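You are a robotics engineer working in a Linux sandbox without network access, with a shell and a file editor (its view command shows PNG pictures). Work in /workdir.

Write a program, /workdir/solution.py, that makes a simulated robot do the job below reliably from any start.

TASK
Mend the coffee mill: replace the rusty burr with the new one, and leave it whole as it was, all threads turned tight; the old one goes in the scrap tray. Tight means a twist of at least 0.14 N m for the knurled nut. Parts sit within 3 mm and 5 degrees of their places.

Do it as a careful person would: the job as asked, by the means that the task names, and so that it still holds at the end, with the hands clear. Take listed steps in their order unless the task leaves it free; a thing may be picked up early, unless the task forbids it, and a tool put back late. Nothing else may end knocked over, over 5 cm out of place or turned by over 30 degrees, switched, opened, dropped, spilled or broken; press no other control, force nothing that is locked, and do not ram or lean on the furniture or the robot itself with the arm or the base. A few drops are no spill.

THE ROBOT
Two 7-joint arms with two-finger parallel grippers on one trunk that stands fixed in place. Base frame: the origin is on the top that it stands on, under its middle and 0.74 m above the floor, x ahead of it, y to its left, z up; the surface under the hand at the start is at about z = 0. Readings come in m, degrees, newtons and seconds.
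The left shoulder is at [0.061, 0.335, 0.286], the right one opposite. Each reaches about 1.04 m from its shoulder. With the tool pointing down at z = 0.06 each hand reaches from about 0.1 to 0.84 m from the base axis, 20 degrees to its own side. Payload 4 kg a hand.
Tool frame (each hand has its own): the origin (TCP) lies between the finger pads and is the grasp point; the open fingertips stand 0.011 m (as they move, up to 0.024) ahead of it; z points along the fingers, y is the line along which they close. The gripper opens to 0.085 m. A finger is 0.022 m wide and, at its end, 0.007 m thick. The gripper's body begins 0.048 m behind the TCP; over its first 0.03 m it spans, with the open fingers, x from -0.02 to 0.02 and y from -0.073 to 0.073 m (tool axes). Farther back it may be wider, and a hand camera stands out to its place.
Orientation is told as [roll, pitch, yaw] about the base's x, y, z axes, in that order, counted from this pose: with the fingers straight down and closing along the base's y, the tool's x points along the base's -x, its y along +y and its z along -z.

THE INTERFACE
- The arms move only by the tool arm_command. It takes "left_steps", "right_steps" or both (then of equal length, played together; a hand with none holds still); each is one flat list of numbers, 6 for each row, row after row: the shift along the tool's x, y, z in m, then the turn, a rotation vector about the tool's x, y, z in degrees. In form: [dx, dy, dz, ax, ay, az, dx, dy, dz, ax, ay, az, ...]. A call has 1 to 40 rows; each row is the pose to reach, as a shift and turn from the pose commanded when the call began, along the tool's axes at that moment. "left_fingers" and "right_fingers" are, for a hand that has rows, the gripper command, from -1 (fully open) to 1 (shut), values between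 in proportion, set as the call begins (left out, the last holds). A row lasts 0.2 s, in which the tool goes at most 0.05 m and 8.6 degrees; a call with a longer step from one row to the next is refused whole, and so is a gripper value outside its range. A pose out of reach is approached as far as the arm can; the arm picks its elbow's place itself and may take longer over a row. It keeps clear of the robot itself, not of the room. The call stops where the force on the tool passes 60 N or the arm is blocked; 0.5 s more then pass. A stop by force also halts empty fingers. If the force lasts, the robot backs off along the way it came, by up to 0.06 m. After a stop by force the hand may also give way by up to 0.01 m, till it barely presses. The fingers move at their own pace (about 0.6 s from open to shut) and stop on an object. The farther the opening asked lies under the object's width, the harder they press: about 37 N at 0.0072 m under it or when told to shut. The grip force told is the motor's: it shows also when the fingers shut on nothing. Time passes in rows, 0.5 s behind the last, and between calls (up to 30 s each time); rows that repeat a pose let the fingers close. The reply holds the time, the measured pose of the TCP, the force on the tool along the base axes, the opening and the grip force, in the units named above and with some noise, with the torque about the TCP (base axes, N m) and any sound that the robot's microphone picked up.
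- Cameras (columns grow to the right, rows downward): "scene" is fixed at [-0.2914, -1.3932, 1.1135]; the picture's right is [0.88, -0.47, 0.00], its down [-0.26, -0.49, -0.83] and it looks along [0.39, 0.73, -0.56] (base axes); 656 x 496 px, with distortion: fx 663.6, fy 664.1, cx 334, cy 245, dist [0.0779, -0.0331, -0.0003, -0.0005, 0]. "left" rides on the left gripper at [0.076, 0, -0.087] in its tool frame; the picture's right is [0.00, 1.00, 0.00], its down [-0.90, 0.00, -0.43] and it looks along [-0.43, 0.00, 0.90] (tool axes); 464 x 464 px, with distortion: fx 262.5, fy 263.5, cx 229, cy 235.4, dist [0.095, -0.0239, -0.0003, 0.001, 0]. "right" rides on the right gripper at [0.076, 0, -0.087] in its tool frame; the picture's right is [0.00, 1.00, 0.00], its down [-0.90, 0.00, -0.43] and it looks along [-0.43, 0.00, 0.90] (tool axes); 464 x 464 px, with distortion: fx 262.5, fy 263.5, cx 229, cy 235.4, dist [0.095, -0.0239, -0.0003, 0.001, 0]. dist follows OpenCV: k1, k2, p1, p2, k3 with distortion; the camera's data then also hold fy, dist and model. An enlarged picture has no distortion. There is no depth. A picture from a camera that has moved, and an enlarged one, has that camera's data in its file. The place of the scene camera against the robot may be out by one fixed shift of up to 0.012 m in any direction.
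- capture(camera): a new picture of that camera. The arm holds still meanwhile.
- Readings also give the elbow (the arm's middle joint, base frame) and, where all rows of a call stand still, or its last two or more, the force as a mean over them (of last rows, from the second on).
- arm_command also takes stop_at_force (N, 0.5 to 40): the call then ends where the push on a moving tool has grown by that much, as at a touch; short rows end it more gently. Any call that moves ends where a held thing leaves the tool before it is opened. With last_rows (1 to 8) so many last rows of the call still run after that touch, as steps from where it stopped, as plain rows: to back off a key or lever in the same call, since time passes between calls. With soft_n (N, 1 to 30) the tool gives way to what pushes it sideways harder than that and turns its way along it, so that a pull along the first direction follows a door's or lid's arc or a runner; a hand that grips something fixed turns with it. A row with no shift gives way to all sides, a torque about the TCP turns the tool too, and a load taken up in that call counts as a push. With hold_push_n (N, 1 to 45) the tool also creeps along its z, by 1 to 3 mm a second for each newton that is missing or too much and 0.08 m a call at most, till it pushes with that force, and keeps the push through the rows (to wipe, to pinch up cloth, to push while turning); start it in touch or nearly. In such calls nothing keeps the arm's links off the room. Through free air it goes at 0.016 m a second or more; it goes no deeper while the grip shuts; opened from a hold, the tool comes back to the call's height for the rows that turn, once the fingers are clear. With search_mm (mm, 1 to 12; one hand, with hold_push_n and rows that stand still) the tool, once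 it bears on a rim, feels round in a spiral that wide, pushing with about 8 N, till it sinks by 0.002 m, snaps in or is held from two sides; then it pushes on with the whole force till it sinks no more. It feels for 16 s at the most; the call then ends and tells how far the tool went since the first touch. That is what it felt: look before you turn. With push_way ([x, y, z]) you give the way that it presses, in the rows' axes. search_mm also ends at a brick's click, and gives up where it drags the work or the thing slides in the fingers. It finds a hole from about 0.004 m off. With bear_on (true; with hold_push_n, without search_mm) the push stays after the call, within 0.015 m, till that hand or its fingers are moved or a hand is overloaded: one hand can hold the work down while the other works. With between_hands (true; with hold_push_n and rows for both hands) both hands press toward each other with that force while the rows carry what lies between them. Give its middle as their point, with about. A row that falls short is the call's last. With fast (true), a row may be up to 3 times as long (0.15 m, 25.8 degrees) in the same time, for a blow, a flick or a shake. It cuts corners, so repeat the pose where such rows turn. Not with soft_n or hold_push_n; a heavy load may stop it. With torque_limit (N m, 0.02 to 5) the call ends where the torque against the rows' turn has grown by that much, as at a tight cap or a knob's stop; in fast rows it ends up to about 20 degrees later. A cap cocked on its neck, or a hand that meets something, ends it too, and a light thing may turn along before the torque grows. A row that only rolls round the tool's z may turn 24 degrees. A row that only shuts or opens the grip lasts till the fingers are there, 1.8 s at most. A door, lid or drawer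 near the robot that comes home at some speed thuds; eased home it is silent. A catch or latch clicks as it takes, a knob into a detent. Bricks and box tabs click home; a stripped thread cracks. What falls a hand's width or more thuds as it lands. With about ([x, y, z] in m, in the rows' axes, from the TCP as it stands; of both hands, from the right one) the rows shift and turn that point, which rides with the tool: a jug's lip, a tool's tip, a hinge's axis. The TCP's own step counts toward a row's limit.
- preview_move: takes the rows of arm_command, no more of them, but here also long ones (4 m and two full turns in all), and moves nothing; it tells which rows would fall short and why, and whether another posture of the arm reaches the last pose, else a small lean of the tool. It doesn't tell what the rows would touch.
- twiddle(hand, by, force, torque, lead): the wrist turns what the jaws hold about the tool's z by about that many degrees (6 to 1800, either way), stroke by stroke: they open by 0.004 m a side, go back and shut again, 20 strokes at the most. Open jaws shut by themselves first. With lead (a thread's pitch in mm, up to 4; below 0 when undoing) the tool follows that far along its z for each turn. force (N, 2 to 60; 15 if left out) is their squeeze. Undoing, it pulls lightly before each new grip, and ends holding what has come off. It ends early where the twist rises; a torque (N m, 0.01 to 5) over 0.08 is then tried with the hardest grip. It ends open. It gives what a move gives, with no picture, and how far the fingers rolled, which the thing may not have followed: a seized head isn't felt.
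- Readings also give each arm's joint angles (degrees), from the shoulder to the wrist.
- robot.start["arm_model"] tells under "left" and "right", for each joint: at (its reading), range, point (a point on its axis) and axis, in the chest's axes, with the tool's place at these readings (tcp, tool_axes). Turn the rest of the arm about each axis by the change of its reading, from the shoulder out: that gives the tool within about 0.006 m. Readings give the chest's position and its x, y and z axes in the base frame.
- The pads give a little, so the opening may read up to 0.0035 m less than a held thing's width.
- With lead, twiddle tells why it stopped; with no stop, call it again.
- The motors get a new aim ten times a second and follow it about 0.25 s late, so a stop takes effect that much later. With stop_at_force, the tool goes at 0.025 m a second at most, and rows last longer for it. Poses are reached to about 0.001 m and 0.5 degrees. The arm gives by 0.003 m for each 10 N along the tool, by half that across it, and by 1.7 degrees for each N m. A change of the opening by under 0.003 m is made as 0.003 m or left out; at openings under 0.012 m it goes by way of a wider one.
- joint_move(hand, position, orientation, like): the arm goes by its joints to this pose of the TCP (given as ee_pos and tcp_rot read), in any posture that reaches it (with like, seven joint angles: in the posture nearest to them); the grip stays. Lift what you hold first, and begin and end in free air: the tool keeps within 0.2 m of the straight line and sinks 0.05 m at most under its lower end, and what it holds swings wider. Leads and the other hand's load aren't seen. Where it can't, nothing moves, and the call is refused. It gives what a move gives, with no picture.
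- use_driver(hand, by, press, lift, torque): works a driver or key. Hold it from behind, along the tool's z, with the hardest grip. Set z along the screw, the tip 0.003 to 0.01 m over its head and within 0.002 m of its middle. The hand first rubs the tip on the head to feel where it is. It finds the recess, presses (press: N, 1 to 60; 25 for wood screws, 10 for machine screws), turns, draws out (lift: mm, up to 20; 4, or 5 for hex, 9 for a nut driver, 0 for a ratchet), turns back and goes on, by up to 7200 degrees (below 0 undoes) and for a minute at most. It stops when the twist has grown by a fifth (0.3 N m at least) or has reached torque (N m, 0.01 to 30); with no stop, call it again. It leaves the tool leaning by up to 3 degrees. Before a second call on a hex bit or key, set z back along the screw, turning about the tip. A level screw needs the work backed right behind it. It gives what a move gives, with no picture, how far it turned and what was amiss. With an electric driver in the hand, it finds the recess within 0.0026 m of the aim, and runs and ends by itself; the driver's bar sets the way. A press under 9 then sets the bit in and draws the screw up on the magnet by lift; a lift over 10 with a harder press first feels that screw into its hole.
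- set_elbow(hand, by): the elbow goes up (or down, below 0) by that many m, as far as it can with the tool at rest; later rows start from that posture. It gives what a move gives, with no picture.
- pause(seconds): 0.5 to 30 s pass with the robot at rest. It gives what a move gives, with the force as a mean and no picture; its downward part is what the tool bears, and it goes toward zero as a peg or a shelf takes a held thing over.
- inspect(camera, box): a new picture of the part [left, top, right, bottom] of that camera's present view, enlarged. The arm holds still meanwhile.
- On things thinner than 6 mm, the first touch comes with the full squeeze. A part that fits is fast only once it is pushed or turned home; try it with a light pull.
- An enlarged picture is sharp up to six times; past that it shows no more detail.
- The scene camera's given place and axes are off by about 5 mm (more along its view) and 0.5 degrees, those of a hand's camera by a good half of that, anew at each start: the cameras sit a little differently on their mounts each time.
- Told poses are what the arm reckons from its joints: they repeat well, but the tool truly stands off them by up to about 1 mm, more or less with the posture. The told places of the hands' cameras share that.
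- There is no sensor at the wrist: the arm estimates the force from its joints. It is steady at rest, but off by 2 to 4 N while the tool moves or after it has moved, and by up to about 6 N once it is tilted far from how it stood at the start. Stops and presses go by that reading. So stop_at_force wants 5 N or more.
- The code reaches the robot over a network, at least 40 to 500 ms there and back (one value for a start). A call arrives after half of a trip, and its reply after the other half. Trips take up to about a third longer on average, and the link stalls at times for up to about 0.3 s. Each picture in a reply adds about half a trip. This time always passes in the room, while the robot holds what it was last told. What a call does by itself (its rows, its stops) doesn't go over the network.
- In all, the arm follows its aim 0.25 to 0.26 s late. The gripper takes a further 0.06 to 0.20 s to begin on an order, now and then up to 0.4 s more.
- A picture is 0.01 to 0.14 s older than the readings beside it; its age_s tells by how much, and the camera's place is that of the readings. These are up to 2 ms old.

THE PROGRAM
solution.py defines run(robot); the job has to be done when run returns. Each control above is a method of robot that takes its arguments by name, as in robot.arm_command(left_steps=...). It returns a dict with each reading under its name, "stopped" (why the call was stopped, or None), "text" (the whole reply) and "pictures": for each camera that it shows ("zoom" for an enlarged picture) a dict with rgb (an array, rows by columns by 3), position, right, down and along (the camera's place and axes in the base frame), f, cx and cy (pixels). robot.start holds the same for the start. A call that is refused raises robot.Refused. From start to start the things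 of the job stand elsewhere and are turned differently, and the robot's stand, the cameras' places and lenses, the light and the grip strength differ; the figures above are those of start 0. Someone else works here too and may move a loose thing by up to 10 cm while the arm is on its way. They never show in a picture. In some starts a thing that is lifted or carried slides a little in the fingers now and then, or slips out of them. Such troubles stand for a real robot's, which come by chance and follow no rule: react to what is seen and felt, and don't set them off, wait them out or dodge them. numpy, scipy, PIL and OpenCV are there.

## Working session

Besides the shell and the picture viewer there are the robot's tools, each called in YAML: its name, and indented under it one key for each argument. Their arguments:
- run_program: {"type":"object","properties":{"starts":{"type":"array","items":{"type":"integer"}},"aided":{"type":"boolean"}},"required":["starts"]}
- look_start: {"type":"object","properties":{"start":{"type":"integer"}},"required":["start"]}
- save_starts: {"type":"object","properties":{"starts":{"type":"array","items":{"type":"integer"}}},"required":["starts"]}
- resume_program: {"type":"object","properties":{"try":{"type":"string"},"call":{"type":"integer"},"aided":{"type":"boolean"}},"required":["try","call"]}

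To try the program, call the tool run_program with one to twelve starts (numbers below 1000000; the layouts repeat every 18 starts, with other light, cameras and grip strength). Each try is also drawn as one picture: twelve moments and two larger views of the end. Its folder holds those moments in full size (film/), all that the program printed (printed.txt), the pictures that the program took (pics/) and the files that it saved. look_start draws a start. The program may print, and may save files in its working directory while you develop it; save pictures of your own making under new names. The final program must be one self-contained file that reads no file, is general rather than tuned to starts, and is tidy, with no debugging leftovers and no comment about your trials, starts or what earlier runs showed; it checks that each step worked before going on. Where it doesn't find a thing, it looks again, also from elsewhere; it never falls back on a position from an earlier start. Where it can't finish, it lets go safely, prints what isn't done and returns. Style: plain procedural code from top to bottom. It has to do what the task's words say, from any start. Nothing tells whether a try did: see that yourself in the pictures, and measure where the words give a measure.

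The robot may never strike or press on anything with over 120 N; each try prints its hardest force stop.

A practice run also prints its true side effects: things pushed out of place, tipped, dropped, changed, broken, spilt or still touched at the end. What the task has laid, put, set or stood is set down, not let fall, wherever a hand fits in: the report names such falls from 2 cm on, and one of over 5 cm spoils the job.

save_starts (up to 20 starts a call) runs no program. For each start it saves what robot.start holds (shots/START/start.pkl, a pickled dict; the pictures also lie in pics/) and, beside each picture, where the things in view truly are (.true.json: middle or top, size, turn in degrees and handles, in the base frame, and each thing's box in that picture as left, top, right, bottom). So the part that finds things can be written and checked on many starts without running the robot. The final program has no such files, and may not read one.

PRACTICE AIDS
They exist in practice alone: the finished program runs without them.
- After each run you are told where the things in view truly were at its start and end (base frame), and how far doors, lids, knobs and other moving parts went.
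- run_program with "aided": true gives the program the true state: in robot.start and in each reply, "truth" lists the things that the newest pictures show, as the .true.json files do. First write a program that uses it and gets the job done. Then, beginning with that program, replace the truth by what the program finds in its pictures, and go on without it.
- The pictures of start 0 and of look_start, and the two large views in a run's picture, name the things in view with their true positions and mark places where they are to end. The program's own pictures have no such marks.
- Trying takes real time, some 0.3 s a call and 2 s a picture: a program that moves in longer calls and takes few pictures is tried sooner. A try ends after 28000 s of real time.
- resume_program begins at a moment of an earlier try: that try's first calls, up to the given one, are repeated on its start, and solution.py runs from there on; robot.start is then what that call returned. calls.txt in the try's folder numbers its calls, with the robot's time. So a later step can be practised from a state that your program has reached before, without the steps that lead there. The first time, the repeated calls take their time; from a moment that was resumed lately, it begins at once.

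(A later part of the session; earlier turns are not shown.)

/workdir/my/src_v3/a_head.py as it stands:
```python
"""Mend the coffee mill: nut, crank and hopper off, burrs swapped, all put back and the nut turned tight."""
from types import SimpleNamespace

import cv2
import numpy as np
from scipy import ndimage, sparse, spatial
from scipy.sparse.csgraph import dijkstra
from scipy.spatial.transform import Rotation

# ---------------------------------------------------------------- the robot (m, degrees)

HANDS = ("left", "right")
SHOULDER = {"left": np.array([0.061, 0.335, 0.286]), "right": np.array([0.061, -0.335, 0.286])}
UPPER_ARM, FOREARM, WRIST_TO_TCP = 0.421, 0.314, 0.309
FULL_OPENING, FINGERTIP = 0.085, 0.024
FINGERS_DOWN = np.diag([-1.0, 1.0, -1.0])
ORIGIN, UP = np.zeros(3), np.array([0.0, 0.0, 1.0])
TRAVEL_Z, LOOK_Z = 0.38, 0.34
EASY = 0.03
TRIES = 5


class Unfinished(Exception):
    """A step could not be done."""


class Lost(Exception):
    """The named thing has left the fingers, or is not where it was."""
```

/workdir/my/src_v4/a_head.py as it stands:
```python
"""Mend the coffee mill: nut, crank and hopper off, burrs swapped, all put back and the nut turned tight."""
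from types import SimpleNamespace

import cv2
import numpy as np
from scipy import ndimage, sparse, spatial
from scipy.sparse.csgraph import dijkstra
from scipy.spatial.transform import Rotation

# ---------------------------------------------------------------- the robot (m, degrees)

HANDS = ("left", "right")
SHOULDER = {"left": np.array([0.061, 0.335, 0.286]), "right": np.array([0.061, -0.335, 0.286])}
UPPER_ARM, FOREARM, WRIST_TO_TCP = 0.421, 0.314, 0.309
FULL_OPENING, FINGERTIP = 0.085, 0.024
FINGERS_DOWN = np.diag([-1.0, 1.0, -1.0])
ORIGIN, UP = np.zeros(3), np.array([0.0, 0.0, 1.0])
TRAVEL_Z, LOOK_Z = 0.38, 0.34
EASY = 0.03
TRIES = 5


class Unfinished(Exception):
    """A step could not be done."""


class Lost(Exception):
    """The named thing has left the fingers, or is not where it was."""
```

```bash
cd /workdir; cat src/a_head.py src/b_motion.py src/c_vision.py
```

```text
"""Mend the coffee mill: nut, crank and hopper off, burrs swapped, all put back and the nut turned tight."""
from collections import Counter
from types import SimpleNamespace

import cv2
import numpy as np
from scipy import ndimage, sparse, spatial
from scipy.sparse.csgraph import dijkstra
from scipy.spatial.transform import Rotation

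# ---------------------------------------------------------------- the robot (m, degrees)

HANDS = ("left", "right")
SHOULDER = {"left": np.array([0.061, 0.335, 0.286]), "right": np.array([0.061, -0.335, 0.286])}
UPPER_ARM, FOREARM, WRIST_TO_TCP = 0.421, 0.314, 0.309
FULL_OPENING, FINGERTIP = 0.085, 0.024
FINGERS_DOWN = np.diag([-1.0, 1.0, -1.0])
ORIGIN, UP = np.zeros(3), np.array([0.0, 0.0, 1.0])
TRAVEL_Z, LOOK_Z = 0.38, 0.34
EASY = 0.03
TRIES = 5


class Unfinished(Exception):
    """A step could not be done."""


class Lost(Exception):
    """The named thing has left the fingers, or is not where it was."""


# ---------------------------------------------------------------- poses
# A pose is a pair of place and axes. Most of these functions also take whole arrays of poses.

def length(vectors):
    return np.linalg.norm(vectors, axis=-1)


def turned(rotvec):
    rotvec = np.array(rotvec, float)
    return Rotation.from_rotvec(rotvec.reshape(-1, 3), degrees=True).as_matrix().reshape(rotvec.shape + (3,))


def rotvec_of(matrix):
    return Rotation.from_matrix(matrix).as_rotvec(degrees=True)


def heading(angle):
    return np.stack([np.cos(np.radians(angle)), np.sin(np.radians(angle)), 0.0 * angle], -1)


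def wrapped(angle, period=360.0):
    return (angle + period / 2) % period - period / 2


def at(place, z):
    return np.array([place[0], place[1], z])


def apart(place, other):
    return length((place - other)[..., :2])


def upright(place, yaw):
    return np.array(place, float), turned(np.multiply.outer(yaw, UP))


def yaw_of(thing):
    return np.degrees(np.arctan2(thing[1][..., 1, 0], thing[1][..., 0, 0]))


def tilt_of(thing):
    """The angle between a pose's z and the vertical, whichever way it points."""
    return np.degrees(np.arccos(np.minimum(np.abs(thing[1][..., 2, 2]), 1)))


def joined(frame, inner):
    """A pose told in a frame, as seen from outside of that frame."""
    return frame[0] + (frame[1] @ inner[0][..., None])[..., 0], frame[1] @ inner[1]


def inverse(frame):
    return -frame[1].T @ frame[0], frame[1].T


def spun(thing, angle):
    return joined(thing, upright(ORIGIN, angle))


def raised(thing, height):
    return thing[0] + height * UP, thing[1]


def backed(tool, distance):
    return tool[0] - distance * tool[1][..., 2], tool[1]


def stacked(poses):
    return np.array([place for place, _ in poses]), np.array([axes for _, axes in poses])


def azimuth(hand, place):
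    return np.degrees(np.arctan2(place[..., 1] - SHOULDER[hand][1], place[..., 0] - SHOULDER[hand][0]))


def tool_axes(yaw, lean=ORIGIN):
    """Fingers down, turned by yaw about the vertical and then leant by a level rotation vector."""
    return turned(lean) @ turned(np.multiply.outer(yaw, UP)) @ FINGERS_DOWN


def yaw_and_lean(axes):
    pivot = np.cross(-UP, axes[..., 2])
    lean = pivot * (np.degrees(np.arctan2(length(pivot), -axes[..., 2, 2])) / (length(pivot) + 1e-9))[..., None]
    level = turned(-lean) @ axes
    return np.degrees(np.arctan2(-level[..., 1, 0], -level[..., 0, 0])), lean


def wrist_turn(hand, place, axes):
    """The tool's yaw against the arm's plane: 180 has the camera outside, 0 and 360 are past the wrist's end."""
    return (yaw_and_lean(axes)[0] - azimuth(hand, place - WRIST_TO_TCP * axes[..., 2])) % 360


def arm_points(hand, place, axes):
    """Elbow and wrist of the arm with its elbow up."""
    shoulder, wrist = SHOULDER[hand], place - WRIST_TO_TCP * axes[..., 2]
    span = length(wrist - shoulder)[..., None]
    along = (wrist - shoulder) / span
    across = UP - along * along[..., 2:]
    foot = np.clip((UPPER_ARM ** 2 - FOREARM ** 2 + span ** 2) / (2 * span), 0, UPPER_ARM)
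    return shoulder + foot * along + np.sqrt(UPPER_ARM ** 2 - foot ** 2) * across / length(across)[..., None], wrist


def overreach(hand, place, axes):
    """How far (m) a pose lies outside of what the arm reaches with ease; below 0 inside."""
    elbow, wrist = arm_points(hand, place, axes)
    span = length(wrist - SHOULDER[hand])
    bend = np.degrees(np.arccos(np.clip(np.sum((wrist - elbow) * axes[..., 2], -1) / length(wrist - elbow), -1, 1)))
    return np.max([span - 0.710, 0.265 - span, 0.17 - apart(wrist, SHOULDER[hand]), (bend - 108) * 0.004], 0)


def eased(hand, place, axes):
    """The same axes, leant from or to the shoulder just as far as the place asks for."""
    leant = turned(np.outer(sorted(range(-30, 51, 2), key=abs), heading(azimuth(hand, place) - 90))) @ axes
    return leant[np.maximum(overreach(hand, place, leant), 0).argmin()]


def above(hand, tool):
    """A pose high above a tool pose, leaning little, so that the camera sees what is below."""
    yaw, lean = yaw_and_lean(tool[1])
    place = at(tool[0], LOOK_Z)
    return place, eased(hand, place, tool_axes(yaw, lean * min(1, 16 / (length(lean) + 1e-9))))


def coordinates(hand, tool):
    """Place, yaw and lean of a tool pose in one row; between two such rows the wrist stays within its range."""
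    yaw, lean = yaw_and_lean(tool[1])
    middle = azimuth(hand, tool[0] - WRIST_TO_TCP * tool[1][:, 2]) + 180
    return np.r_[tool[0], middle + wrapped(yaw - middle), lean]


def tool_at(rows):
    return rows[..., :3], tool_axes(rows[..., 3], rows[..., 4:])


def path_between(hand, start, goal, step=0.045, turn=8.0):
    """Poses on a straight line."""
    first, last = coordinates(hand, start), coordinates(hand, goal)
    count = int(max(length((last - first)[:3]) / step, length((last - first)[3:]) / turn)) + 1
    return [tool_at(row) for row in np.linspace(first, last, count + 1)[1:]]


# ---------------------------------------------------------------- moves

def pose(job, hand):
    turn = Rotation.from_euler("xyz", job.reply[hand + "_tcp_rot"], degrees=True).as_matrix()
    return np.array(job.reply[hand + "_ee_pos"]), turn @ FINGERS_DOWN


def opening(job):
    return job.reply[job.hand + "_opening"]


def held_pose(job):
    return joined(pose(job, job.hand), inverse(job.grip))


def outcome(job):
    """Why the last move stopped early, or None. Raises Lost if the fingers have lost their part."""
    name = job.held
    if name and (opening(job) < 0.002 or "left the tool" in str(job.reply["stopped"])):
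        job.things[name], job.held = held_pose(job), None
        raise Lost(name)
    return job.reply["stopped"]


def play(job, hand, path, gap=None, **options):
    """Take the hand through a list of poses. Returns why the robot stopped early, or None."""
    if gap is not None:
        options[hand + "_fingers"] = float(np.clip(1 - 2 * gap / FULL_OPENING, -1, 1))
    for first in range(0, len(path), 40):
        place, axes = pose(job, hand)
        rows = [np.r_[(aim[0] - place) @ axes, rotvec_of(axes.T @ aim[1])] for aim in path[first:first + 40]]
        job.reply = job.robot.arm_command(**{hand + "_steps": np.ravel(rows).tolist()}, **options)
        if job.reply["stopped"]:
            break
    return outcome(job)


def move(job, hand, place, axes=None, step=0.045, turn=8.0, wait=0, rest=0, **options):
    """A straight move, with rows at rest before (for the fingers) and after it."""
    start = pose(job, hand)
    path = path_between(hand, start, (place, start[1] if axes is None else axes), step, turn)
    return play(job, hand, [start] * wait + path + path[-1:] * rest, **options)


def swing(job, hand, place, axes):
    """Through free air by the joints, ending with the elbow up and the arm in one upright plane."""
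    elbow, wrist = arm_points(hand, place, axes)
    bearing = azimuth(hand, wrist)
    slopes = [np.degrees(np.arctan2(link @ heading(bearing), link[2]))
              for link in (elbow - SHOULDER[hand], wrist - elbow, axes[:, 2])]
    mirror = 1 if hand == "right" else -1
    joints = [mirror * bearing, slopes[0], 0, slopes[1] - slopes[0], 0, (slopes[2] - slopes[1]) % 360,
              mirror * (wrist_turn(hand, place, axes) - 180)]
    angles = Rotation.from_matrix(axes @ FINGERS_DOWN).as_euler("xyz", degrees=True)
    try:
        job.reply = job.robot.joint_move(hand=hand, position=place.tolist(), orientation=angles.tolist(),
                                         like=[float(joint) for joint in joints])
    except job.robot.Refused:
        return move(job, hand, place, axes)
    return outcome(job)


def check_arrival(job, hand, place, stopped):
    if stopped or length(pose(job, hand)[0] - place) > 0.02:
        raise Unfinished(f"the {hand} hand did not get to {np.round(place, 3)}: {stopped}")


def travel(job, hand, place, axes, height=TRAVEL_Z):
    """Up, across above everything, and down to the pose."""
    start, start_axes = pose(job, hand)
    stopped = None
    if start[2] < height - 0.01:
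        stopped = move(job, hand, at(start, height), eased(hand, at(start, height), start_axes))
    high = at(place, max(place[2], height))
    stopped = stopped or swing(job, hand, high, eased(hand, high, axes))
    if place[2] < height:
        stopped = stopped or move(job, hand, place, axes)
    check_arrival(job, hand, place, stopped)


# ---------------------------------------------------------------- pictures

def view_of(picture, mount):
    """A picture with its camera's data; mount is the camera's own shift and turn from its told pose."""
    axes = np.array([picture["right"], picture["down"], picture["along"]], float).T
    return SimpleNamespace(
        rgb=np.asarray(picture["rgb"], np.float32), position=np.array(picture["position"], float),
        axes=Rotation.from_matrix(axes).as_matrix(), focal=np.array([picture["f"], picture.get("fy", picture["f"])]),
        middle=np.array([picture["cx"], picture["cy"]]) - 0.5, bend=np.array(picture.get("dist", [0.0] * 5), float),
        mount=mount)


def seen_from(frame, view):
    """The same view, told in another frame."""
    position, axes = joined(inverse(frame), (view.position, view.axes))
    return SimpleNamespace(**{**vars(view), "position": position, "axes": axes})


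def camera_pose(view):
    """The camera's place and axes, put right by what is known of its mount."""
    return view.position + view.axes @ view.mount[:3], view.axes @ turned(view.mount[3:])


def pixels(view, points):
    place, axes = camera_pose(view)
    local = (points - place) @ axes
    x, y = np.moveaxis(np.clip(local[..., :2] / np.maximum(local[..., 2:], 1e-3), -1.3, 1.3), -1, 0)
    k1, k2, p1, p2 = view.bend[:4]
    square = x * x + y * y
    stretch = 1 + k1 * square + k2 * square ** 2
    bent = np.stack([x * stretch + 2 * p1 * x * y + p2 * (square + 2 * x * x),
                     y * stretch + 2 * p2 * x * y + p1 * (square + 2 * y * y)], -1)
    return bent * view.focal + view.middle


def sampled(image, spots):
    """The image at a 2-d array of pixel positions, zero outside of it."""
    return cv2.remap(image, np.ascontiguousarray(spots, np.float32), None, cv2.INTER_LINEAR)


def blurred(image, sigma):
    return cv2.GaussianBlur(image, (0, 0), sigma)


def level_grid(middle, reach, cell, z):
    """Points of a level square, indexed by x and then y."""
    steps = np.arange(-round(reach / cell), round(reach / cell) + 1) * cell
    x, y = np.meshgrid(middle[0] + steps, middle[1] + steps, indexing="ij")
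    return np.stack([x, y, np.full_like(x, z)], -1)


def tints(view):
    """How green and how red each pixel is, whatever the brightness."""
    red, green, blue = np.moveaxis(np.log(blurred(view.rgb, 0.8) + 12), -1, 0)
    return green - (red + blue) / 2, red - green


def bare_table(view):
    """Mask of the pixels that show the table's smooth green top."""
    greenness = tints(view)[0]
    smooth = np.log(blurred(view.rgb, 0.9) + 25)
    slope = np.hypot(*np.gradient(smooth, axis=(0, 1))).max(-1)
    likely = (greenness > 0.05) & (slope < 0.02)
    if likely.mean() < 0.02:
        return np.zeros(likely.shape, np.float32)
    usual = np.median(greenness[likely])
    mask = (greenness > 0.62 * usual) & (greenness < 1.75 * usual) & (slope < 0.022 + 2 * np.median(slope[likely]))
    patches, count = ndimage.label(cv2.morphologyEx(mask.astype(np.uint8), cv2.MORPH_OPEN, np.ones((7, 7))))
    return ((np.bincount(patches.ravel()) > 500)[patches] & (patches > 0)).astype(np.float32)


# ---------------------------------------------------------------- finding a shape by its edges
# A shape is an array of edge points: x, y, z, the edge's direction, and the side from which it shows.

ALWAYS, NEAR_SIDE, FAR_SIDE = 0, 1, -1


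def ring(radius, z, count, shows=ALWAYS, x=0.0, y=0.0):
    angles = np.arange(count) * 2 * np.pi / count
    cos, sin, zero = np.cos(angles), np.sin(angles), np.zeros(count)
    return np.c_[x + radius * cos, y + radius * sin, z + zero, -sin, cos, zero, shows + zero]


def line(start, end, count, shows=ALWAYS):
    way = np.subtract(end, start)
    shares = 0.06 + 0.88 * (np.arange(count)[:, None] + 0.5) / count
    return np.c_[start + shares * way, np.tile(way / np.linalg.norm(way), (count, 1)), np.full(count, shows)]


def oblong(half_x, half_y, z, count, shows=ALWAYS):
    corners = [(half_x, half_y, z), (-half_x, half_y, z), (-half_x, -half_y, z), (half_x, -half_y, z)]
    return np.vstack([line(corners[index - 1], corners[index], count, shows) for index in range(4)])


def placed(shape, thing):
    return np.c_[thing[0] + shape[:, :3] @ thing[1].T, shape[:, 3:6] @ thing[1].T, shape[:, 6]]


def matches(view, shape, symmetry, middle, reach, cell, count):
    """The upright poses around a place at which a shape's edges match the picture best."""
    radius = np.linalg.norm(shape[:, :2], axis=1).max()
    yaws = np.arange(0, max(symmetry, 0.1), min(np.degrees(1.5 * cell / radius), 10))
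    margin = int(radius / cell) + 2
    size = 2 * round(reach / cell) + 1
    depth = np.linalg.norm(view.position - middle)
    image = blurred(view.rgb, max(0.3, 0.4 * cell * view.focal[0] / depth))
    inside = cv2.erode(np.ones(image.shape[:2], np.float32), np.ones((9, 9)), borderValue=0)
    maps = np.zeros((len(yaws), size, size), np.float32)
    heights = np.round(shape[:, 2] / (2 * cell))
    for height in np.unique(heights):
        level = shape[heights == height]
        z = level[:, 2].mean()
        spots = pixels(view, level_grid(middle, (size // 2 + margin) * cell, cell, middle[2] + z))
        slope_x, slope_y = np.gradient(sampled(image, spots), axis=(0, 1))
        flow = ((slope_x + 1j * slope_y) ** 2).sum(-1) * (sampled(inside, spots) > 0.99)
        flow /= np.abs(flow) + 60
        real, imaginary = blurred(flow.real.copy(), 0.7), blurred(flow.imag.copy(), 0.7)
        for index, yaw in enumerate(yaws):
            turn = np.exp(1j * np.radians(yaw))
            offsets, ways = (level[:, 0] + 1j * level[:, 1]) * turn / cell, ((level[:, 3] + 1j * level[:, 4]) * turn) ** 2
            for offset, way in zip(offsets, ways.astype(np.complex64)):
                x, y = margin + round(offset.real), margin + round(offset.imag)
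                maps[index] -= way.real * real[x:x + size, y:y + size] + way.imag * imaginary[x:x + size, y:y + size]
    best = maps.max(0)
    peaks = np.argwhere(best == ndimage.maximum_filter(best, 9))
    peaks = peaks[np.argsort(-best[tuple(peaks.T)])[:count]]
    return [upright(middle + np.r_[peak - len(best) // 2, 0] * cell, yaws[maps[:, peak[0], peak[1]].argmax()])
            for peak in peaks]


def edge_offsets(view, shape, thing, window):
    """For each point of a placed shape: where it is, the way across its edge, how far off the picture's edge
    lies that way, and how distinct that edge is (0 to 1)."""
    edges = placed(shape, thing)
    facing = np.sum(np.cross(edges[:, 3:6], thing[1][:, 2]) * (view.position - edges[:, :3]), axis=1)
    points, ways = np.hsplit(edges[edges[:, 6] * facing >= 0, :6], 2)
    sights = points - camera_pose(view)[0]
    across = np.cross(sights, ways)
    across /= np.linalg.norm(across, axis=1, keepdims=True)
    pixel = np.median(sights @ view.axes[:, 2]) / view.focal[0]
    step = max(window / 12, pixel / 2)
    steps = np.arange(-int(window / step) - 2, int(window / step) + 3) * step
    probes = points[:, None] + steps[:, None] * across[:, None]
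    image = blurred(view.rgb, max(0.7, 0.8 * step / pixel))
    spots = [pixels(view, probes + slide * pixel * ways[:, None]) for slide in (-2, 0, 2)]
    slopes = np.linalg.norm(np.gradient(np.mean([sampled(image, spot) for spot in spots], 0), axis=1), axis=-1)
    slopes *= max(1, pixel / step)
    is_peak = (slopes[:, 1:-1] >= slopes[:, :-2]) & (slopes[:, 1:-1] > slopes[:, 2:])
    rating = np.sqrt(slopes[:, 1:-1]) * is_peak * np.exp(-0.7 * (steps[1:-1] / window) ** 2)
    peak = rating.argmax(1) + 1
    before, top, after = (slopes[np.arange(len(peak)), peak + shift] for shift in (-1, 0, 1))
    offsets = steps[peak] + step * np.clip((after - before) / (2 * np.maximum(2 * top - before - after, 1e-6)), -1, 1)
    seen = ((spots[1] > 3) & (spots[1] < np.array(view.rgb.shape[1::-1]) - 4)).all((1, 2)) & is_peak.any(1)
    return points, across, offsets, np.clip((top - 2) / 6, 0, 1) * seen


def fitted(views, shape, thing, slack, windows, mount_slack=None):
    """Move a shape onto the pictures' edges. slack tells how far it may be off (3 shifts in m, 3 turns in
    degrees); with mount_slack the camera's mount is fitted as well. Returns the pose and the share of edges found."""
    free_mount = mount_slack is not None
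    stiffness = 0.001 / np.r_[slack, mount_slack if free_mount else np.ones(6)]
    change, start, mount = np.zeros(12), thing, views[0].mount
    for window in np.repeat(windows, 2):
        rows, offsets, weights = [], [], []
        for view in views:
            points, across, offset, weight = edge_offsets(view, shape, thing, window)
            place, axes = camera_pose(view)
            camera = -np.c_[across @ axes, np.radians(np.cross(points - place, across)) @ axes] * free_mount
            rows.append(np.c_[across, np.radians(np.cross(points - thing[0], across)), camera])
            offsets.append(offset)
            weights.append(weight)
        rows, offsets, weights = np.vstack(rows), np.concatenate(offsets), np.concatenate(weights)
        step = np.zeros(12)
        for scale in (1.0, 0.6, 0.4, 0.3):
            trust = weights / (1 + ((offsets - rows @ step) / (scale * window)) ** 2) ** 2
            step = np.linalg.solve(rows.T * trust @ rows + np.diag(stiffness ** 2),
                                   rows.T * trust @ offsets - stiffness ** 2 * change)
        change += step
        thing = start[0] + change[:3], turned(change[3:6]) @ start[1]
        if free_mount:
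            for view in views:
                view.mount = mount + change[6:]
    return thing, np.mean(weights * (np.abs(offsets - rows @ step) < 0.4 * windows[-1]))
```

```bash
cd /workdir; cat src/d_things.py src/e_room.py
```

```text
# ---------------------------------------------------------------- the things
# A thing's frame stands in the middle of its foot. It is found by its edges and looks the same after a turn by
# symmetry (0: round). Its columns (x, y, radius, top) enclose it; from above it covers a radius around x = middle.
# Of a part, seat and entry are the heights of its foot on the mill when home and where it begins to go on;
# grips are the tool's possible poses in its frame, and width is what the fingers then read.

def grips_at(point, depth, leans, spins):
    """Tool poses with a point so far ahead of the TCP, at all these leans and turns about the part's z."""
    return stacked([joined(upright(ORIGIN, spin), backed((np.array(point), tool_axes(0, lean)), depth))
                    for lean in leans for spin in spins])


def body(profile, x=0.0):
    """Rings round a turned body whose profile is told as radius and height."""
    return np.vstack([ring(radius, z, 12, ALWAYS, x) for radius, z in profile])


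ALL_ROUND = range(0, 360, 10)
SPINDLE_TOP, PLATE, TRAY_FLOOR = 0.206, 0.113, 0.004
THREAD_PITCH, THREAD_TURNS, TIGHT = 0.001, 6.2, 0.14
SPINDLE = np.vstack([ring(0.002, SPINDLE_TOP, 24), ring(0.003, SPINDLE_TOP - 0.001, 24, FAR_SIDE)])
SCREWS = np.vstack([ring(0.0029, 0.1157, 8, ALWAYS, x, y) for x in (-0.0496, 0.0496) for y in (-0.0496, 0.0496)])
BURR_PROFILE = [(0.022, 0.0), (0.022, 0.002), (0.0116, 0.0235), (0.0095, 0.0245), (0.0095, 0.0677), (0.0068, 0.0803)]
NUT_PROFILE = [(0.0141, 0.0), (0.0141, 0.0115), (0.0119, 0.012), (0.0085, 0.015), (0.0045, 0.017), (0.0005, 0.0175)]
HOPPER_PROFILE = [(0.0245, 0.0), (0.0245, 0.027), (0.039, 0.038), (0.048, 0.05), (0.051, 0.062)]
KNOB_PROFILE = [(0.0066, 0.005), (0.0058, 0.013), (0.0122, 0.0245), (0.0122, 0.034), (0.009, 0.038)]
KNOB_X = 0.087

MILL = SimpleNamespace(
    edges=np.vstack([oblong(0.0631, 0.0631, 0.112, 14), SCREWS]), symmetry=90, radius=0.097,
    columns=[(0, 0, 0.075, PLATE), (0, 0, 0.015, SPINDLE_TOP)]
    + [(x, y, 0.032, PLATE) for x in (-0.046, 0.046) for y in (-0.046, 0.046)])
TRAY = SimpleNamespace(
    edges=oblong(0.0617, 0.0541, 0.028, 14), symmetry=180, radius=0.08,
    columns=[(0, 0, 0.056, TRAY_FLOOR)] + [(x, y, 0.004, z) for x, y, z in oblong(0.06, 0.052, 0.028, 5)[:, :3]])
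NUT = SimpleNamespace(
    edges=np.vstack([ring(0.0116, 0.012, 24), ring(0.0138, 0.011, 40, FAR_SIDE), ring(0.0138, 0.0, 40, NEAR_SIDE)]),
    symmetry=0, hull=body(NUT_PROFILE), columns=[(0, 0, 0.014, 0.018)], middle=0.0, radius=0.014,
    seat=0.196, entry=SPINDLE_TOP, grips=grips_at((0, 0, 0.002), FINGERTIP, [ORIGIN], ALL_ROUND), width=0.0278)
CRANK = SimpleNamespace(
    edges=np.vstack([oblong(0.0118, 0.0118, 0.0118, 8), oblong(0.0063, 0.0063, 0.0118, 6),
                     oblong(0.0118, 0.0118, 0.0, 6, NEAR_SIDE)]
                    + [line((0.014, y, 0.0045), (0.07, y, 0.0045), 16) for y in (-0.0087, 0.0087)]),
    symmetry=360, hull=np.vstack([oblong(0.012, 0.012, z, 4) for z in (0, 0.012)] + [line((0.01, 0, 0), (0.08, 0, 0), 5)]
                                 + [body([(0.009, 0)] + KNOB_PROFILE, KNOB_X)]),
    columns=[(0, 0, 0.017, 0.012), (0.03, 0, 0.015, 0.005), (0.06, 0, 0.015, 0.005), (KNOB_X, 0, 0.012, 0.038)],
    middle=0.043, radius=0.056, seat=0.183, entry=0.1935,
    grips=grips_at((0, 0, 0.002), FINGERTIP, [ORIGIN], (0, 180)), width=0.024)
HOPPER = SimpleNamespace(
    edges=np.vstack([ring(0.0509, 0.061, 56), ring(0.0488, 0.0625, 24), ring(0.0237, 0.0275, 28),
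                     ring(0.0152, 0.0275, 20)]),
    symmetry=0, hull=body(HOPPER_PROFILE), columns=[(0, 0, 0.052, 0.063)], middle=0.0, radius=0.052,
    seat=PLATE, entry=0.122, grips=grips_at((0, -0.0507, 0.0725), 0, [(11.5, 0, 0)], ALL_ROUND), width=0.005)
BURR = SimpleNamespace(
    edges=np.vstack([ring(0.0035, 0.0803, 24), oblong(0.0059, 0.0059, 0.0803, 8), ring(0.0095, 0.0677, 20),
                     ring(0.0116, 0.0235, 20, NEAR_SIDE), ring(0.022, 0.0006, 40)]),
    symmetry=90, hull=body(BURR_PROFILE), columns=[(0, 0, 0.022, 0.024), (0, 0, 0.01, 0.082)], middle=0.0, radius=0.022,
    seat=PLATE, entry=SPINDLE_TOP,
    grips=grips_at((0, 0, 0.065), 0, [(0, pitch, 0) for pitch in range(-24, 33, 4)], ALL_ROUND), width=0.0188)
KINDS = {"mill": MILL, "tray": TRAY, "nut": NUT, "crank": CRANK, "hopper": HOPPER, "rusty burr": BURR, "new burr": BURR}


# ---------------------------------------------------------------- how a part that has fallen may lie
# Each such rest counts as a kind of thing with a level frame of its own. righted is the pose in which it is let go
# when it is turned over; from there it settles the right way up, or into the next rest on the way to that.

def thinned(hull):
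    """Some points of a hull, spread evenly over it."""
    return hull[np.unique(np.round(hull[:, :3] / 0.02), True, axis=0)[1], :3]


def tipped(hull, rotvec):
    """The pose in which a hull, turned by a rotation vector, touches the table with its middle above the origin."""
    points = hull[:, :3] @ turned(rotvec).T
    return -at((points.min(0) + points.max(0)) / 2, points[:, 2].min()), turned(rotvec)


def flanks(profile, side, x=0.0):
    """The two outlines of a turned body that lie toward a side and away from it."""
    corners = [np.array([(x, 0, z) + sign * radius * np.array(side) for radius, z in profile]) for sign in (-1, 1)]
    return np.vstack([line(one, other, int(length(other - one) / 0.0018)) for row in corners for one, other in zip(row, row[1:])])


def fingertips_low(tool, gap):
    """The height of the fingertips' lowest corner."""
    return tool[0][2] + FINGERTIP * tool[1][2, 2] - np.abs(tool[1][2, :2]) @ (0.011, gap / 2 + 0.007)


def rest_of(part, tipping, edges, holds, width, righting, leans, yaw=0, symmetry=360):
    """A part tipped by a rotation vector. Its edges and the points to hold are told in its own frame; the tool,
    at a yaw, leans against the righting turn by one of the leans."""
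    frame = tipped(part.hull, tipping)
    hull, edges = placed(part.hull, frame), placed(np.vstack(edges), frame)
    edges = edges[(edges[:, 6] == ALWAYS) | (edges[:, 6] * np.cross(edges[:, 3:6], frame[1][:, 2])[:, 2] > 0.3)]
    edges[:, 6] = ALWAYS
    radius, pivot = length(hull[:, :2]).max(), np.array(righting) / length(righting)
    axes = [tool_axes(yaw + half, -lean * pivot) @ turned((side, 0, 0))
            for half in (0, 180) for lean in leans for side in (0, -16, 16)]
    grips = [backed((frame[0] + frame[1] @ hold, tool), FINGERTIP - 0.012) for hold in holds for tool in axes]
    return SimpleNamespace(
        edges=edges, symmetry=symmetry, hull=hull, columns=[(x, y, 0.004, z) for x, y, z in thinned(hull)],
        middle=0.0, radius=radius, width=width, righted=tipped(hull, righting),
        grips=stacked([raised(grip, max(0.002 - fingertips_low(grip, width + 0.012), 0)) for grip in grips]))


def crank_on_its_side(side):
    corners = [(x, side * 0.0118, z) for x, z in ((-0.0118, 0), (0.0118, 0), (0.0118, 0.0118), (-0.0118, 0.0118))]
    edges = [line(corners[index - 1], corners[index], 6) for index in range(4)] + [flanks(KNOB_PROFILE, (1, 0, 0), KNOB_X)]
    edges += [line((0.013, side * 0.0087, z), (0.08, side * 0.0087, z), 14) for z in (0, 0.0045)]
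    return rest_of(CRANK, (side * 82, 1.4, -side * 1.6), edges, [(KNOB_X, 0, 0.029)], 0.024, (-side * 64, 0, 0), range(0, 41, 8), 90)


LYING_BURR = rest_of(
    BURR, (0, 100.4, 0),
    [flanks(BURR_PROFILE[:5], (0, 1, 0)), line((-0.006, -0.006, 0.082), (-0.006, 0.006, 0.082), 5)]
    + [ring(radius, z, count, NEAR_SIDE) for radius, z, count in ((0.022, 0, 40), (0.011, 0.024, 20), (0.0095, 0.0695, 20))],
    [(0, 0, z) for z in (0.052, 0.038, 0.064)], BURR.width, (0, -88, 0), range(-24, 49, 8))
RESTS = {
    "nut": [
        rest_of(NUT, (0, 90, 0), [flanks(NUT_PROFILE, (0, 1, 0))] + [ring(0.0141, z, 32, NEAR_SIDE) for z in (0, 0.0115)],
                [(0, 0, 0.008)], NUT.width, (0, -66, 0), range(0, 41, 8)),
        rest_of(NUT, (0, 180, 0), [ring(0.0141, 0, 32), ring(0.0032, 0, 32)],
                [(0, 0, 0.006)], NUT.width, (0, -90, 0), (32, 40, 48, 56), symmetry=0)],
    "crank": [
        crank_on_its_side(1), crank_on_its_side(-1),
        rest_of(CRANK, (0, 163.5, 0), [oblong(0.0118, 0.0118, 0, 8), oblong(0.0063, 0.0063, 0, 6)]
                + [line((0.014, y, 0), (0.085, y, 0), 16) for y in (-0.0087, 0.0087)],
                [(0.05, 0, 0.002)], 0.0174, (42, 0, 0), (0,))],
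    "hopper": [
        rest_of(HOPPER, (0, 66, 0), [flanks(HOPPER_PROFILE, (0, 1, 0)), ring(0.0509, 0.062, 56), ring(0.0245, 0, 36, NEAR_SIDE)],
                [(0, 0, 0.011)], 0.049, (0, -48, 0), (-12, -6, 0)),
        rest_of(HOPPER, (0, 180, 0), [ring(0.0509, 0.06, 48), ring(0.0245, 0, 32), ring(0.015, 0, 24)],
                [(0, 0, 0.012)], 0.049, (0, -108, 0), (40, 48, 56), symmetry=0)],
    "rusty burr": [LYING_BURR],
    "new burr": [LYING_BURR],
}
LOST = SimpleNamespace(columns=[(0, 0, 0.08, 0.0)])


def shape_of(job, name):
    """A thing's edges; those of the mill and its burr depend on what else is on it."""
    if name == "new burr" and {name, "hopper"} <= job.mounted:
        return BURR.edges[BURR.edges[:, 2] > 0.06]
    if name != "mill":
        return job.kinds[name].edges
    if "nut" not in job.mounted:
        return np.vstack([MILL.edges, SPINDLE])
    return np.vstack([MILL.edges] + [placed(part.edges, upright(part.seat * UP, 0)) for part in (HOPPER, NUT)])


def is_upright(job, name):
    return job.kinds[name] is KINDS[name]


def seat_of(job, name):
    """The pose that a part has on the whole mill."""
    return joined(job.things["mill"], upright(KINDS[name].seat * UP, job.crank_turn))


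def turned_least(job, name, kind, thing):
    """Of the level poses that look the same as this one, that nearest to how the thing was turned before."""
    former = yaw_of(job.things[name])
    return upright(thing[0], former + (wrapped(yaw_of(thing) - former, kind.symmetry) if kind.symmetry else 0))


def note_loss(job, name, place):
    """Keep that a part is somewhere about a place."""
    job.kinds[name], job.things[name] = LOST, upright(at(place, 0), yaw_of(job.things[name]))
    job.mounted.discard(name)
    job.done.discard(name)


def note_pose(job, name, thing):
    """Keep a thing's new pose; what is on the mill goes along with it."""
    if name == "mill":
        change = joined(thing, inverse(job.things["mill"]))
        job.things.update({part: joined(change, job.things[part]) for part in job.mounted & set(job.things)})
    job.things[name] = thing

# ---------------------------------------------------------------- the room on the table

CHART_MIDDLE, CHART_REACH, CHART_CELL = np.array([0.35, 0.0, 0.0]), 0.8, 0.01
CHART = level_grid(CHART_MIDDLE, CHART_REACH, CHART_CELL, 0)
CHART_LEVELS = np.arange(0, 0.33, 0.02)
TRUNK = [(-0.02, 0, 0.045, 0.8), (0.015, 0, 0.05, 0.15)]        # x, y, radius and top
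HAND_BALLS = np.array(                                           # x, y, z and radius, in the tool's frame
    [(0, side * y, z, radius) for y, z, radius in ((0.024, 0.012, 0.012), (0.03, -0.016, 0.018), (0.045, -0.055, 0.027))
     for side in (-1, 1)]
    + [(0.068, y, -0.1, 0.032) for y in (-0.025, 0.025)]
    + [(0, 0, z, 0.048) for z in (-0.1, -0.15, -0.2, -0.25)] + [(0, 0, -WRIST_TO_TCP, 0.065)])
FINGER_BALLS = 4


def past_the_fingers(view):
    """Mask of the part of a plain picture that the open fingers leave free."""
    mask = np.zeros(view.rgb.shape[:2], np.float32)
    mask[3:275, 3:-3] = mask[275:430, 150:310] = 1
    return mask


def chart_room(job):
    """Chart where the table is bare, and how far each cell above it is from clutter. A cell counts as free air
    if the table shows through it or, allowing for things that lean, through those below it.
    The job's own things are left out."""
    masks = [bare_table(view) * past_the_fingers(view) for view in job.overviews]
    free = np.stack([np.max([sampled(mask, pixels(view, CHART + z * UP))
                             for view, mask in zip(job.overviews, masks)], 0) for z in CHART_LEVELS], -1) > 0.5
    for name, thing in job.things.items():
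        free[apart(CHART, thing[0]) < KINDS[name].radius + 0.015] = True
    job.bare = free[..., 0].copy()
    for level in range(1, len(CHART_LEVELS)):
        free[..., level] |= ndimage.minimum_filter(free[..., level - 1], 3 if level % 4 == 2 else 1)
    free = np.pad(free, ((0, 0), (0, 0), (0, 8)), constant_values=True)
    job.gaps = ndimage.distance_transform_edt(free, sampling=(CHART_CELL, CHART_CELL, CHART_LEVELS[1])) - CHART_CELL / 2


def charted(chart, points):
    """What a flat or a solid chart holds at these points."""
    index = (points - CHART[0, 0]) / (CHART_CELL, CHART_CELL, CHART_LEVELS[1])
    return ndimage.map_coordinates(chart, np.moveaxis(index, -1, 0)[:chart.ndim], order=1, mode="nearest")


def hidden(job, view, ignored):
    """Chart of where the table is known to lie behind something in a view."""
    blocked, known = np.zeros(CHART.shape[:2], bool), columns(job, ignored)
    for z in np.arange(0.02, 0.3, 0.02):
        points = CHART + (view.position - CHART) * z / view.position[2]
        blocked |= charted(job.gaps, points) < 0.003
        for x, y, radius, top in known:
            blocked |= (apart(points, np.array([x, y, 0])) < radius + 0.008) & (z < top + 0.02)
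    return blocked


def columns(job, ignored):
    """The job's things as upright cylinders: x, y, radius and top."""
    return [(*(thing[0] + thing[1] @ (x, y, 0))[:2], radius, thing[0][2] + top)
            for name, thing in job.things.items() if name not in ignored
            for x, y, radius, top in job.kinds[name].columns]


def table_room(job, ignored):
    """Chart of how far each cell of the table is from anything that stands on it, and from its edge."""
    room = (ndimage.distance_transform_edt(job.bare) - ndimage.distance_transform_edt(~job.bare)) * CHART_CELL
    for x, y, radius, _ in columns(job, ignored):
        room = np.minimum(room, apart(CHART, np.array([x, y, 0])) - radius)
    return room


def is_vacant(job, name, place):
    """Whether a thing can be at a place: not where another part is known to be, and not amid the clutter."""
    others = [other for other in set(RESTS) & set(job.things) - {name, job.held} if job.kinds[other] is not LOST]
    return (all(length(job.things[other][0] - place) > 0.02 for other in others if name != "tray")
            and (job.gaps is None or charted(table_room(job, job.things), place[None])[0] > -0.02))


def brink(job):
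    """Chart of how close each cell is to the table's edge: 1 at the edge, falling to 0 within."""
    top = np.zeros(job.bare.shape, np.uint8)
    cv2.fillConvexPoly(top, cv2.convexHull(cv2.findNonZero(ndimage.binary_opening(job.bare, iterations=3) * np.uint8(1))), 1)
    return np.exp(-ndimage.distance_transform_edt(top, sampling=CHART_CELL) / 0.1)


def clearance(job, hand, tool, ignored, load=()):
    """The least gap between the hand or arm and anything around; load adds the balls of a held part."""
    elbow, wrist = arm_points(hand, *tool)
    balls = [(tool[0] + tool[1] @ ball[:3], ball[3]) for ball in [*HAND_BALLS, *load]]
    balls += [(middle, 0.05) for middle in np.linspace(wrist, elbow, 5)[1:]]
    balls += [(elbow + share * (SHOULDER[hand] - elbow), 0.05) for share in (0.2, 0.4, 0.6)]
    middles, radii = np.stack([middle for middle, _ in balls], -2), np.array([radius for _, radius in balls])
    gaps = np.full(middles.shape[:-1], np.inf) if job.gaps is None else charted(job.gaps, middles)
    body = slice(FINGER_BALLS, len(HAND_BALLS))
    gaps[..., body] = np.minimum(gaps[..., body], middles[..., body, 2])
    robot = TRUNK + [(*SHOULDER[arm][:2], 0.06, 0.35 if arm == hand else 0.8) for arm in HANDS]
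    for x, y, radius, top in robot + columns(job, ignored):
        beside = np.hypot(middles[..., 0] - x, middles[..., 1] - y) - radius
        gaps = np.minimum(gaps, np.hypot(np.maximum(beside, 0), np.maximum(middles[..., 2] - top, 0)))
    return (gaps - radii).min(-1)


def ease(job, hand, tool, lift=0.0, ignored=()):
    """Rates a pose, and the way up from it, by the margin (m) that it leaves; EASY at best, below 0 it won't do."""
    twist = np.abs(wrist_turn(hand, *tool) - 180)
    margin = np.min([-overreach(hand, *tool), -overreach(hand, *raised(tool, lift)), 0.001 * (145 - twist),
                     clearance(job, hand, tool, ignored)], 0)
    return np.minimum(margin, EASY) - 2e-5 * twist


# ---------------------------------------------------------------- choosing hands, grips, places and ways

SPINS = np.arange(0, 360, 10)
CARRY_HEIGHT, WAY_CELL = 0.04, 0.025


def clear_height(place):
    """How far a part has to rise from a place to be in free air."""
    return max(SPINDLE_TOP + 0.025 - place[2], 0.0) if place[2] > 0.1 else CARRY_HEIGHT


def ease_with(job, hand, name, thing, grip):
    """Rates holding a part at poses that are either all on the spindle or all elsewhere."""
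    place = thing[0].reshape(-1, 3)[0]
    on_spindle = apart(place, job.things["mill"][0]) < 0.006
    return ease(job, hand, joined(thing, grip), clear_height(place), {name} | ({"mill"} | job.mounted if on_spindle else set()))


def awkwardness(tool, former):
    """A little for a tool that leans, and for one that has to turn far from a former pose."""
    cosine = (np.sum(tool[1] * former[1], (-2, -1)) - 1) / 2
    return 4e-6 * tilt_of(tool) ** 2 + 4e-5 * np.degrees(np.arccos(np.clip(cosine, -1, 1)))


def best_grip(job, name, targets=None, grips=None):
    """The margin, the hand and its pose in the part's frame that best suit both where the part is
    and one of the poses to which it may go."""
    grips, options = grips or job.kinds[name].grips, []
    tools = joined(job.things[name], grips)
    for hand in HANDS:
        here = ease_with(job, hand, name, job.things[name], grips)
        there, awkward = np.full((1, len(here)), EASY), awkwardness(tools, tools)
        if targets:
            ends = targets[0][..., None, :], targets[1][:, None]
            there = ease_with(job, hand, name, ends, grips)
            awkward = awkward + awkwardness(joined(ends, grips), tools)
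        margin = np.minimum(here, there)
        rating = margin + 0.1 * np.maximum(here, there) - awkward - 0.012 * (hand != job.hand)
        end, index = np.unravel_index(rating.argmax(), rating.shape)
        options.append((rating[end, index], margin[end, index], hand, (grips[0][index], grips[1][index])))
    return max(options, key=lambda option: option[0])[1:]


def turns_of(thing, symmetry):
    """A pose at all its turns by multiples of symmetry."""
    return stacked([spun(thing, spin) for spin in SPINS[SPINS % max(symmetry, 1) == 0]])


def best_of(job, targets, cost=0.0):
    """The margin and the pose, of several, that is easiest to reach with the held part."""
    margin = ease_with(job, job.hand, job.held, targets, job.grip)
    index = np.argmax(margin - awkwardness(joined(targets, job.grip), pose(job, job.hand)) - cost)
    return margin[index], (targets[0][index], targets[1][index])


def parking_places(job, name, near):
    """Poses for a part on the bare table, away from all else and close to a place, with what each costs."""
    kind = job.kinds[name]
    spare = (table_room(job, {name}) - kind.radius)[::2, ::2].ravel()
    spots = CHART[::2, ::2].reshape(-1, 3)
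    reach = apart(spots, SHOULDER[job.hand])
    seen = ndimage.distance_transform_edt(sampled(bare_table(job.glance), pixels(job.glance, CHART)) > 0.5, CHART_CELL)
    risk = 0.1 * brink(job) + 0.04 * (seen < kind.radius + 0.01)
    cost = (0.2 * apart(spots, near) - np.minimum(spare, 0.06) + risk[::2, ::2].ravel()) / 3
    chosen = [index for index in np.argsort(cost) if spare[index] > 0.015 and 0.27 < reach[index] < 0.7][:150]
    if not chosen:
        raise Unfinished(f"there is no free place for the {name}")
    index, spin = (grid.ravel() for grid in np.meshgrid(chosen, SPINS[::2]))
    return upright(spots[index] - kind.middle * heading(spin), spin), cost[index]


def low_way(job, goal):
    """Poses that take the held part to a tool pose: low, over the bare table, and clear of everything.
    None if there is no such way."""
    hand, start = job.hand, pose(job, job.hand)
    outline = placed(job.kinds[job.held].hull, inverse(job.grip))[:, :3]
    hang = max(-(outline @ start[1][2]).min(), -(outline @ goal[1][2]).min())
    low, high = np.minimum(start[0], goal[0]) - 0.3, np.maximum(start[0], goal[0]) + 0.3
    low[2], high[2] = CARRY_HEIGHT + hang, 0.36 + hang
    grid = np.meshgrid(*[np.arange(*limits, WAY_CELL) for limits in zip(low, high)])
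    places = np.vstack([start[0], goal[0], np.stack(grid, -1).reshape(-1, 3)])
    share = length(places - start[0]) / (length(places - start[0]) + length(places - goal[0]) + 1e-9)
    first, last = coordinates(hand, start), coordinates(hand, goal)
    rows = np.c_[places, first[3:] + np.outer(share, (last - first)[3:])]
    tools = tool_at(rows)
    load = [np.r_[point, 0.003] for point in thinned(outline)]
    margin = np.minimum(clearance(job, hand, tools, {job.held}, load), EASY - 2 * overreach(hand, *tools))
    exposure = charted(1 + 3 * np.exp(-np.maximum(table_room(job, {job.held}), 0) / 0.05) + 30 * brink(job), places)
    cost = 0.05 + np.abs(places[:, 2] - hang) * exposure + 0.1 * (np.maximum(EASY - margin, 0) / 0.01) ** 3
    one, other = spatial.cKDTree(places).query_pairs(1.8 * WAY_CELL, output_type="ndarray").T
    links = (length(places[one] - places[other]) + 1e-6) * (cost[one] + cost[other])
    graph = sparse.csr_matrix((links, (one, other)), shape=(len(places),) * 2)
    way, following = [0], dijkstra(graph, directed=False, indices=1, return_predecessors=True)[1]
    while way[-1] > 1 or len(way) == 1:
        way.append(following[way[-1]])
    if way[-1] != 1 or margin[way].min() < min(0.01, *margin[:2]) - 0.004:
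        return None
    smooth = ndimage.gaussian_filter1d(rows[way], 0.7, axis=0, mode="nearest")
    stations = [start] + [tool_at(row) for row in smooth[1:-1]] + [goal]
    return [tool for pair in zip(stations, stations[1:]) for tool in path_between(hand, *pair)]


def viewpoints(job, hand, place):
    """Poses from which the hand's camera looks down on a place from different sides, the best first."""
    tools = []
    for turn in (180, 90, 270):
        yaw = azimuth(hand, place) + turn
        spot = at(place, LOOK_Z) + 0.045 * heading(yaw)
        spot -= max(apart(spot, SHOULDER[hand]) - 0.85, 0) * heading(azimuth(hand, spot))
        tools.append((spot, eased(hand, spot, tool_axes(yaw))))
    return [tool for tool in tools if ease(job, hand, tool) > -0.01]
```

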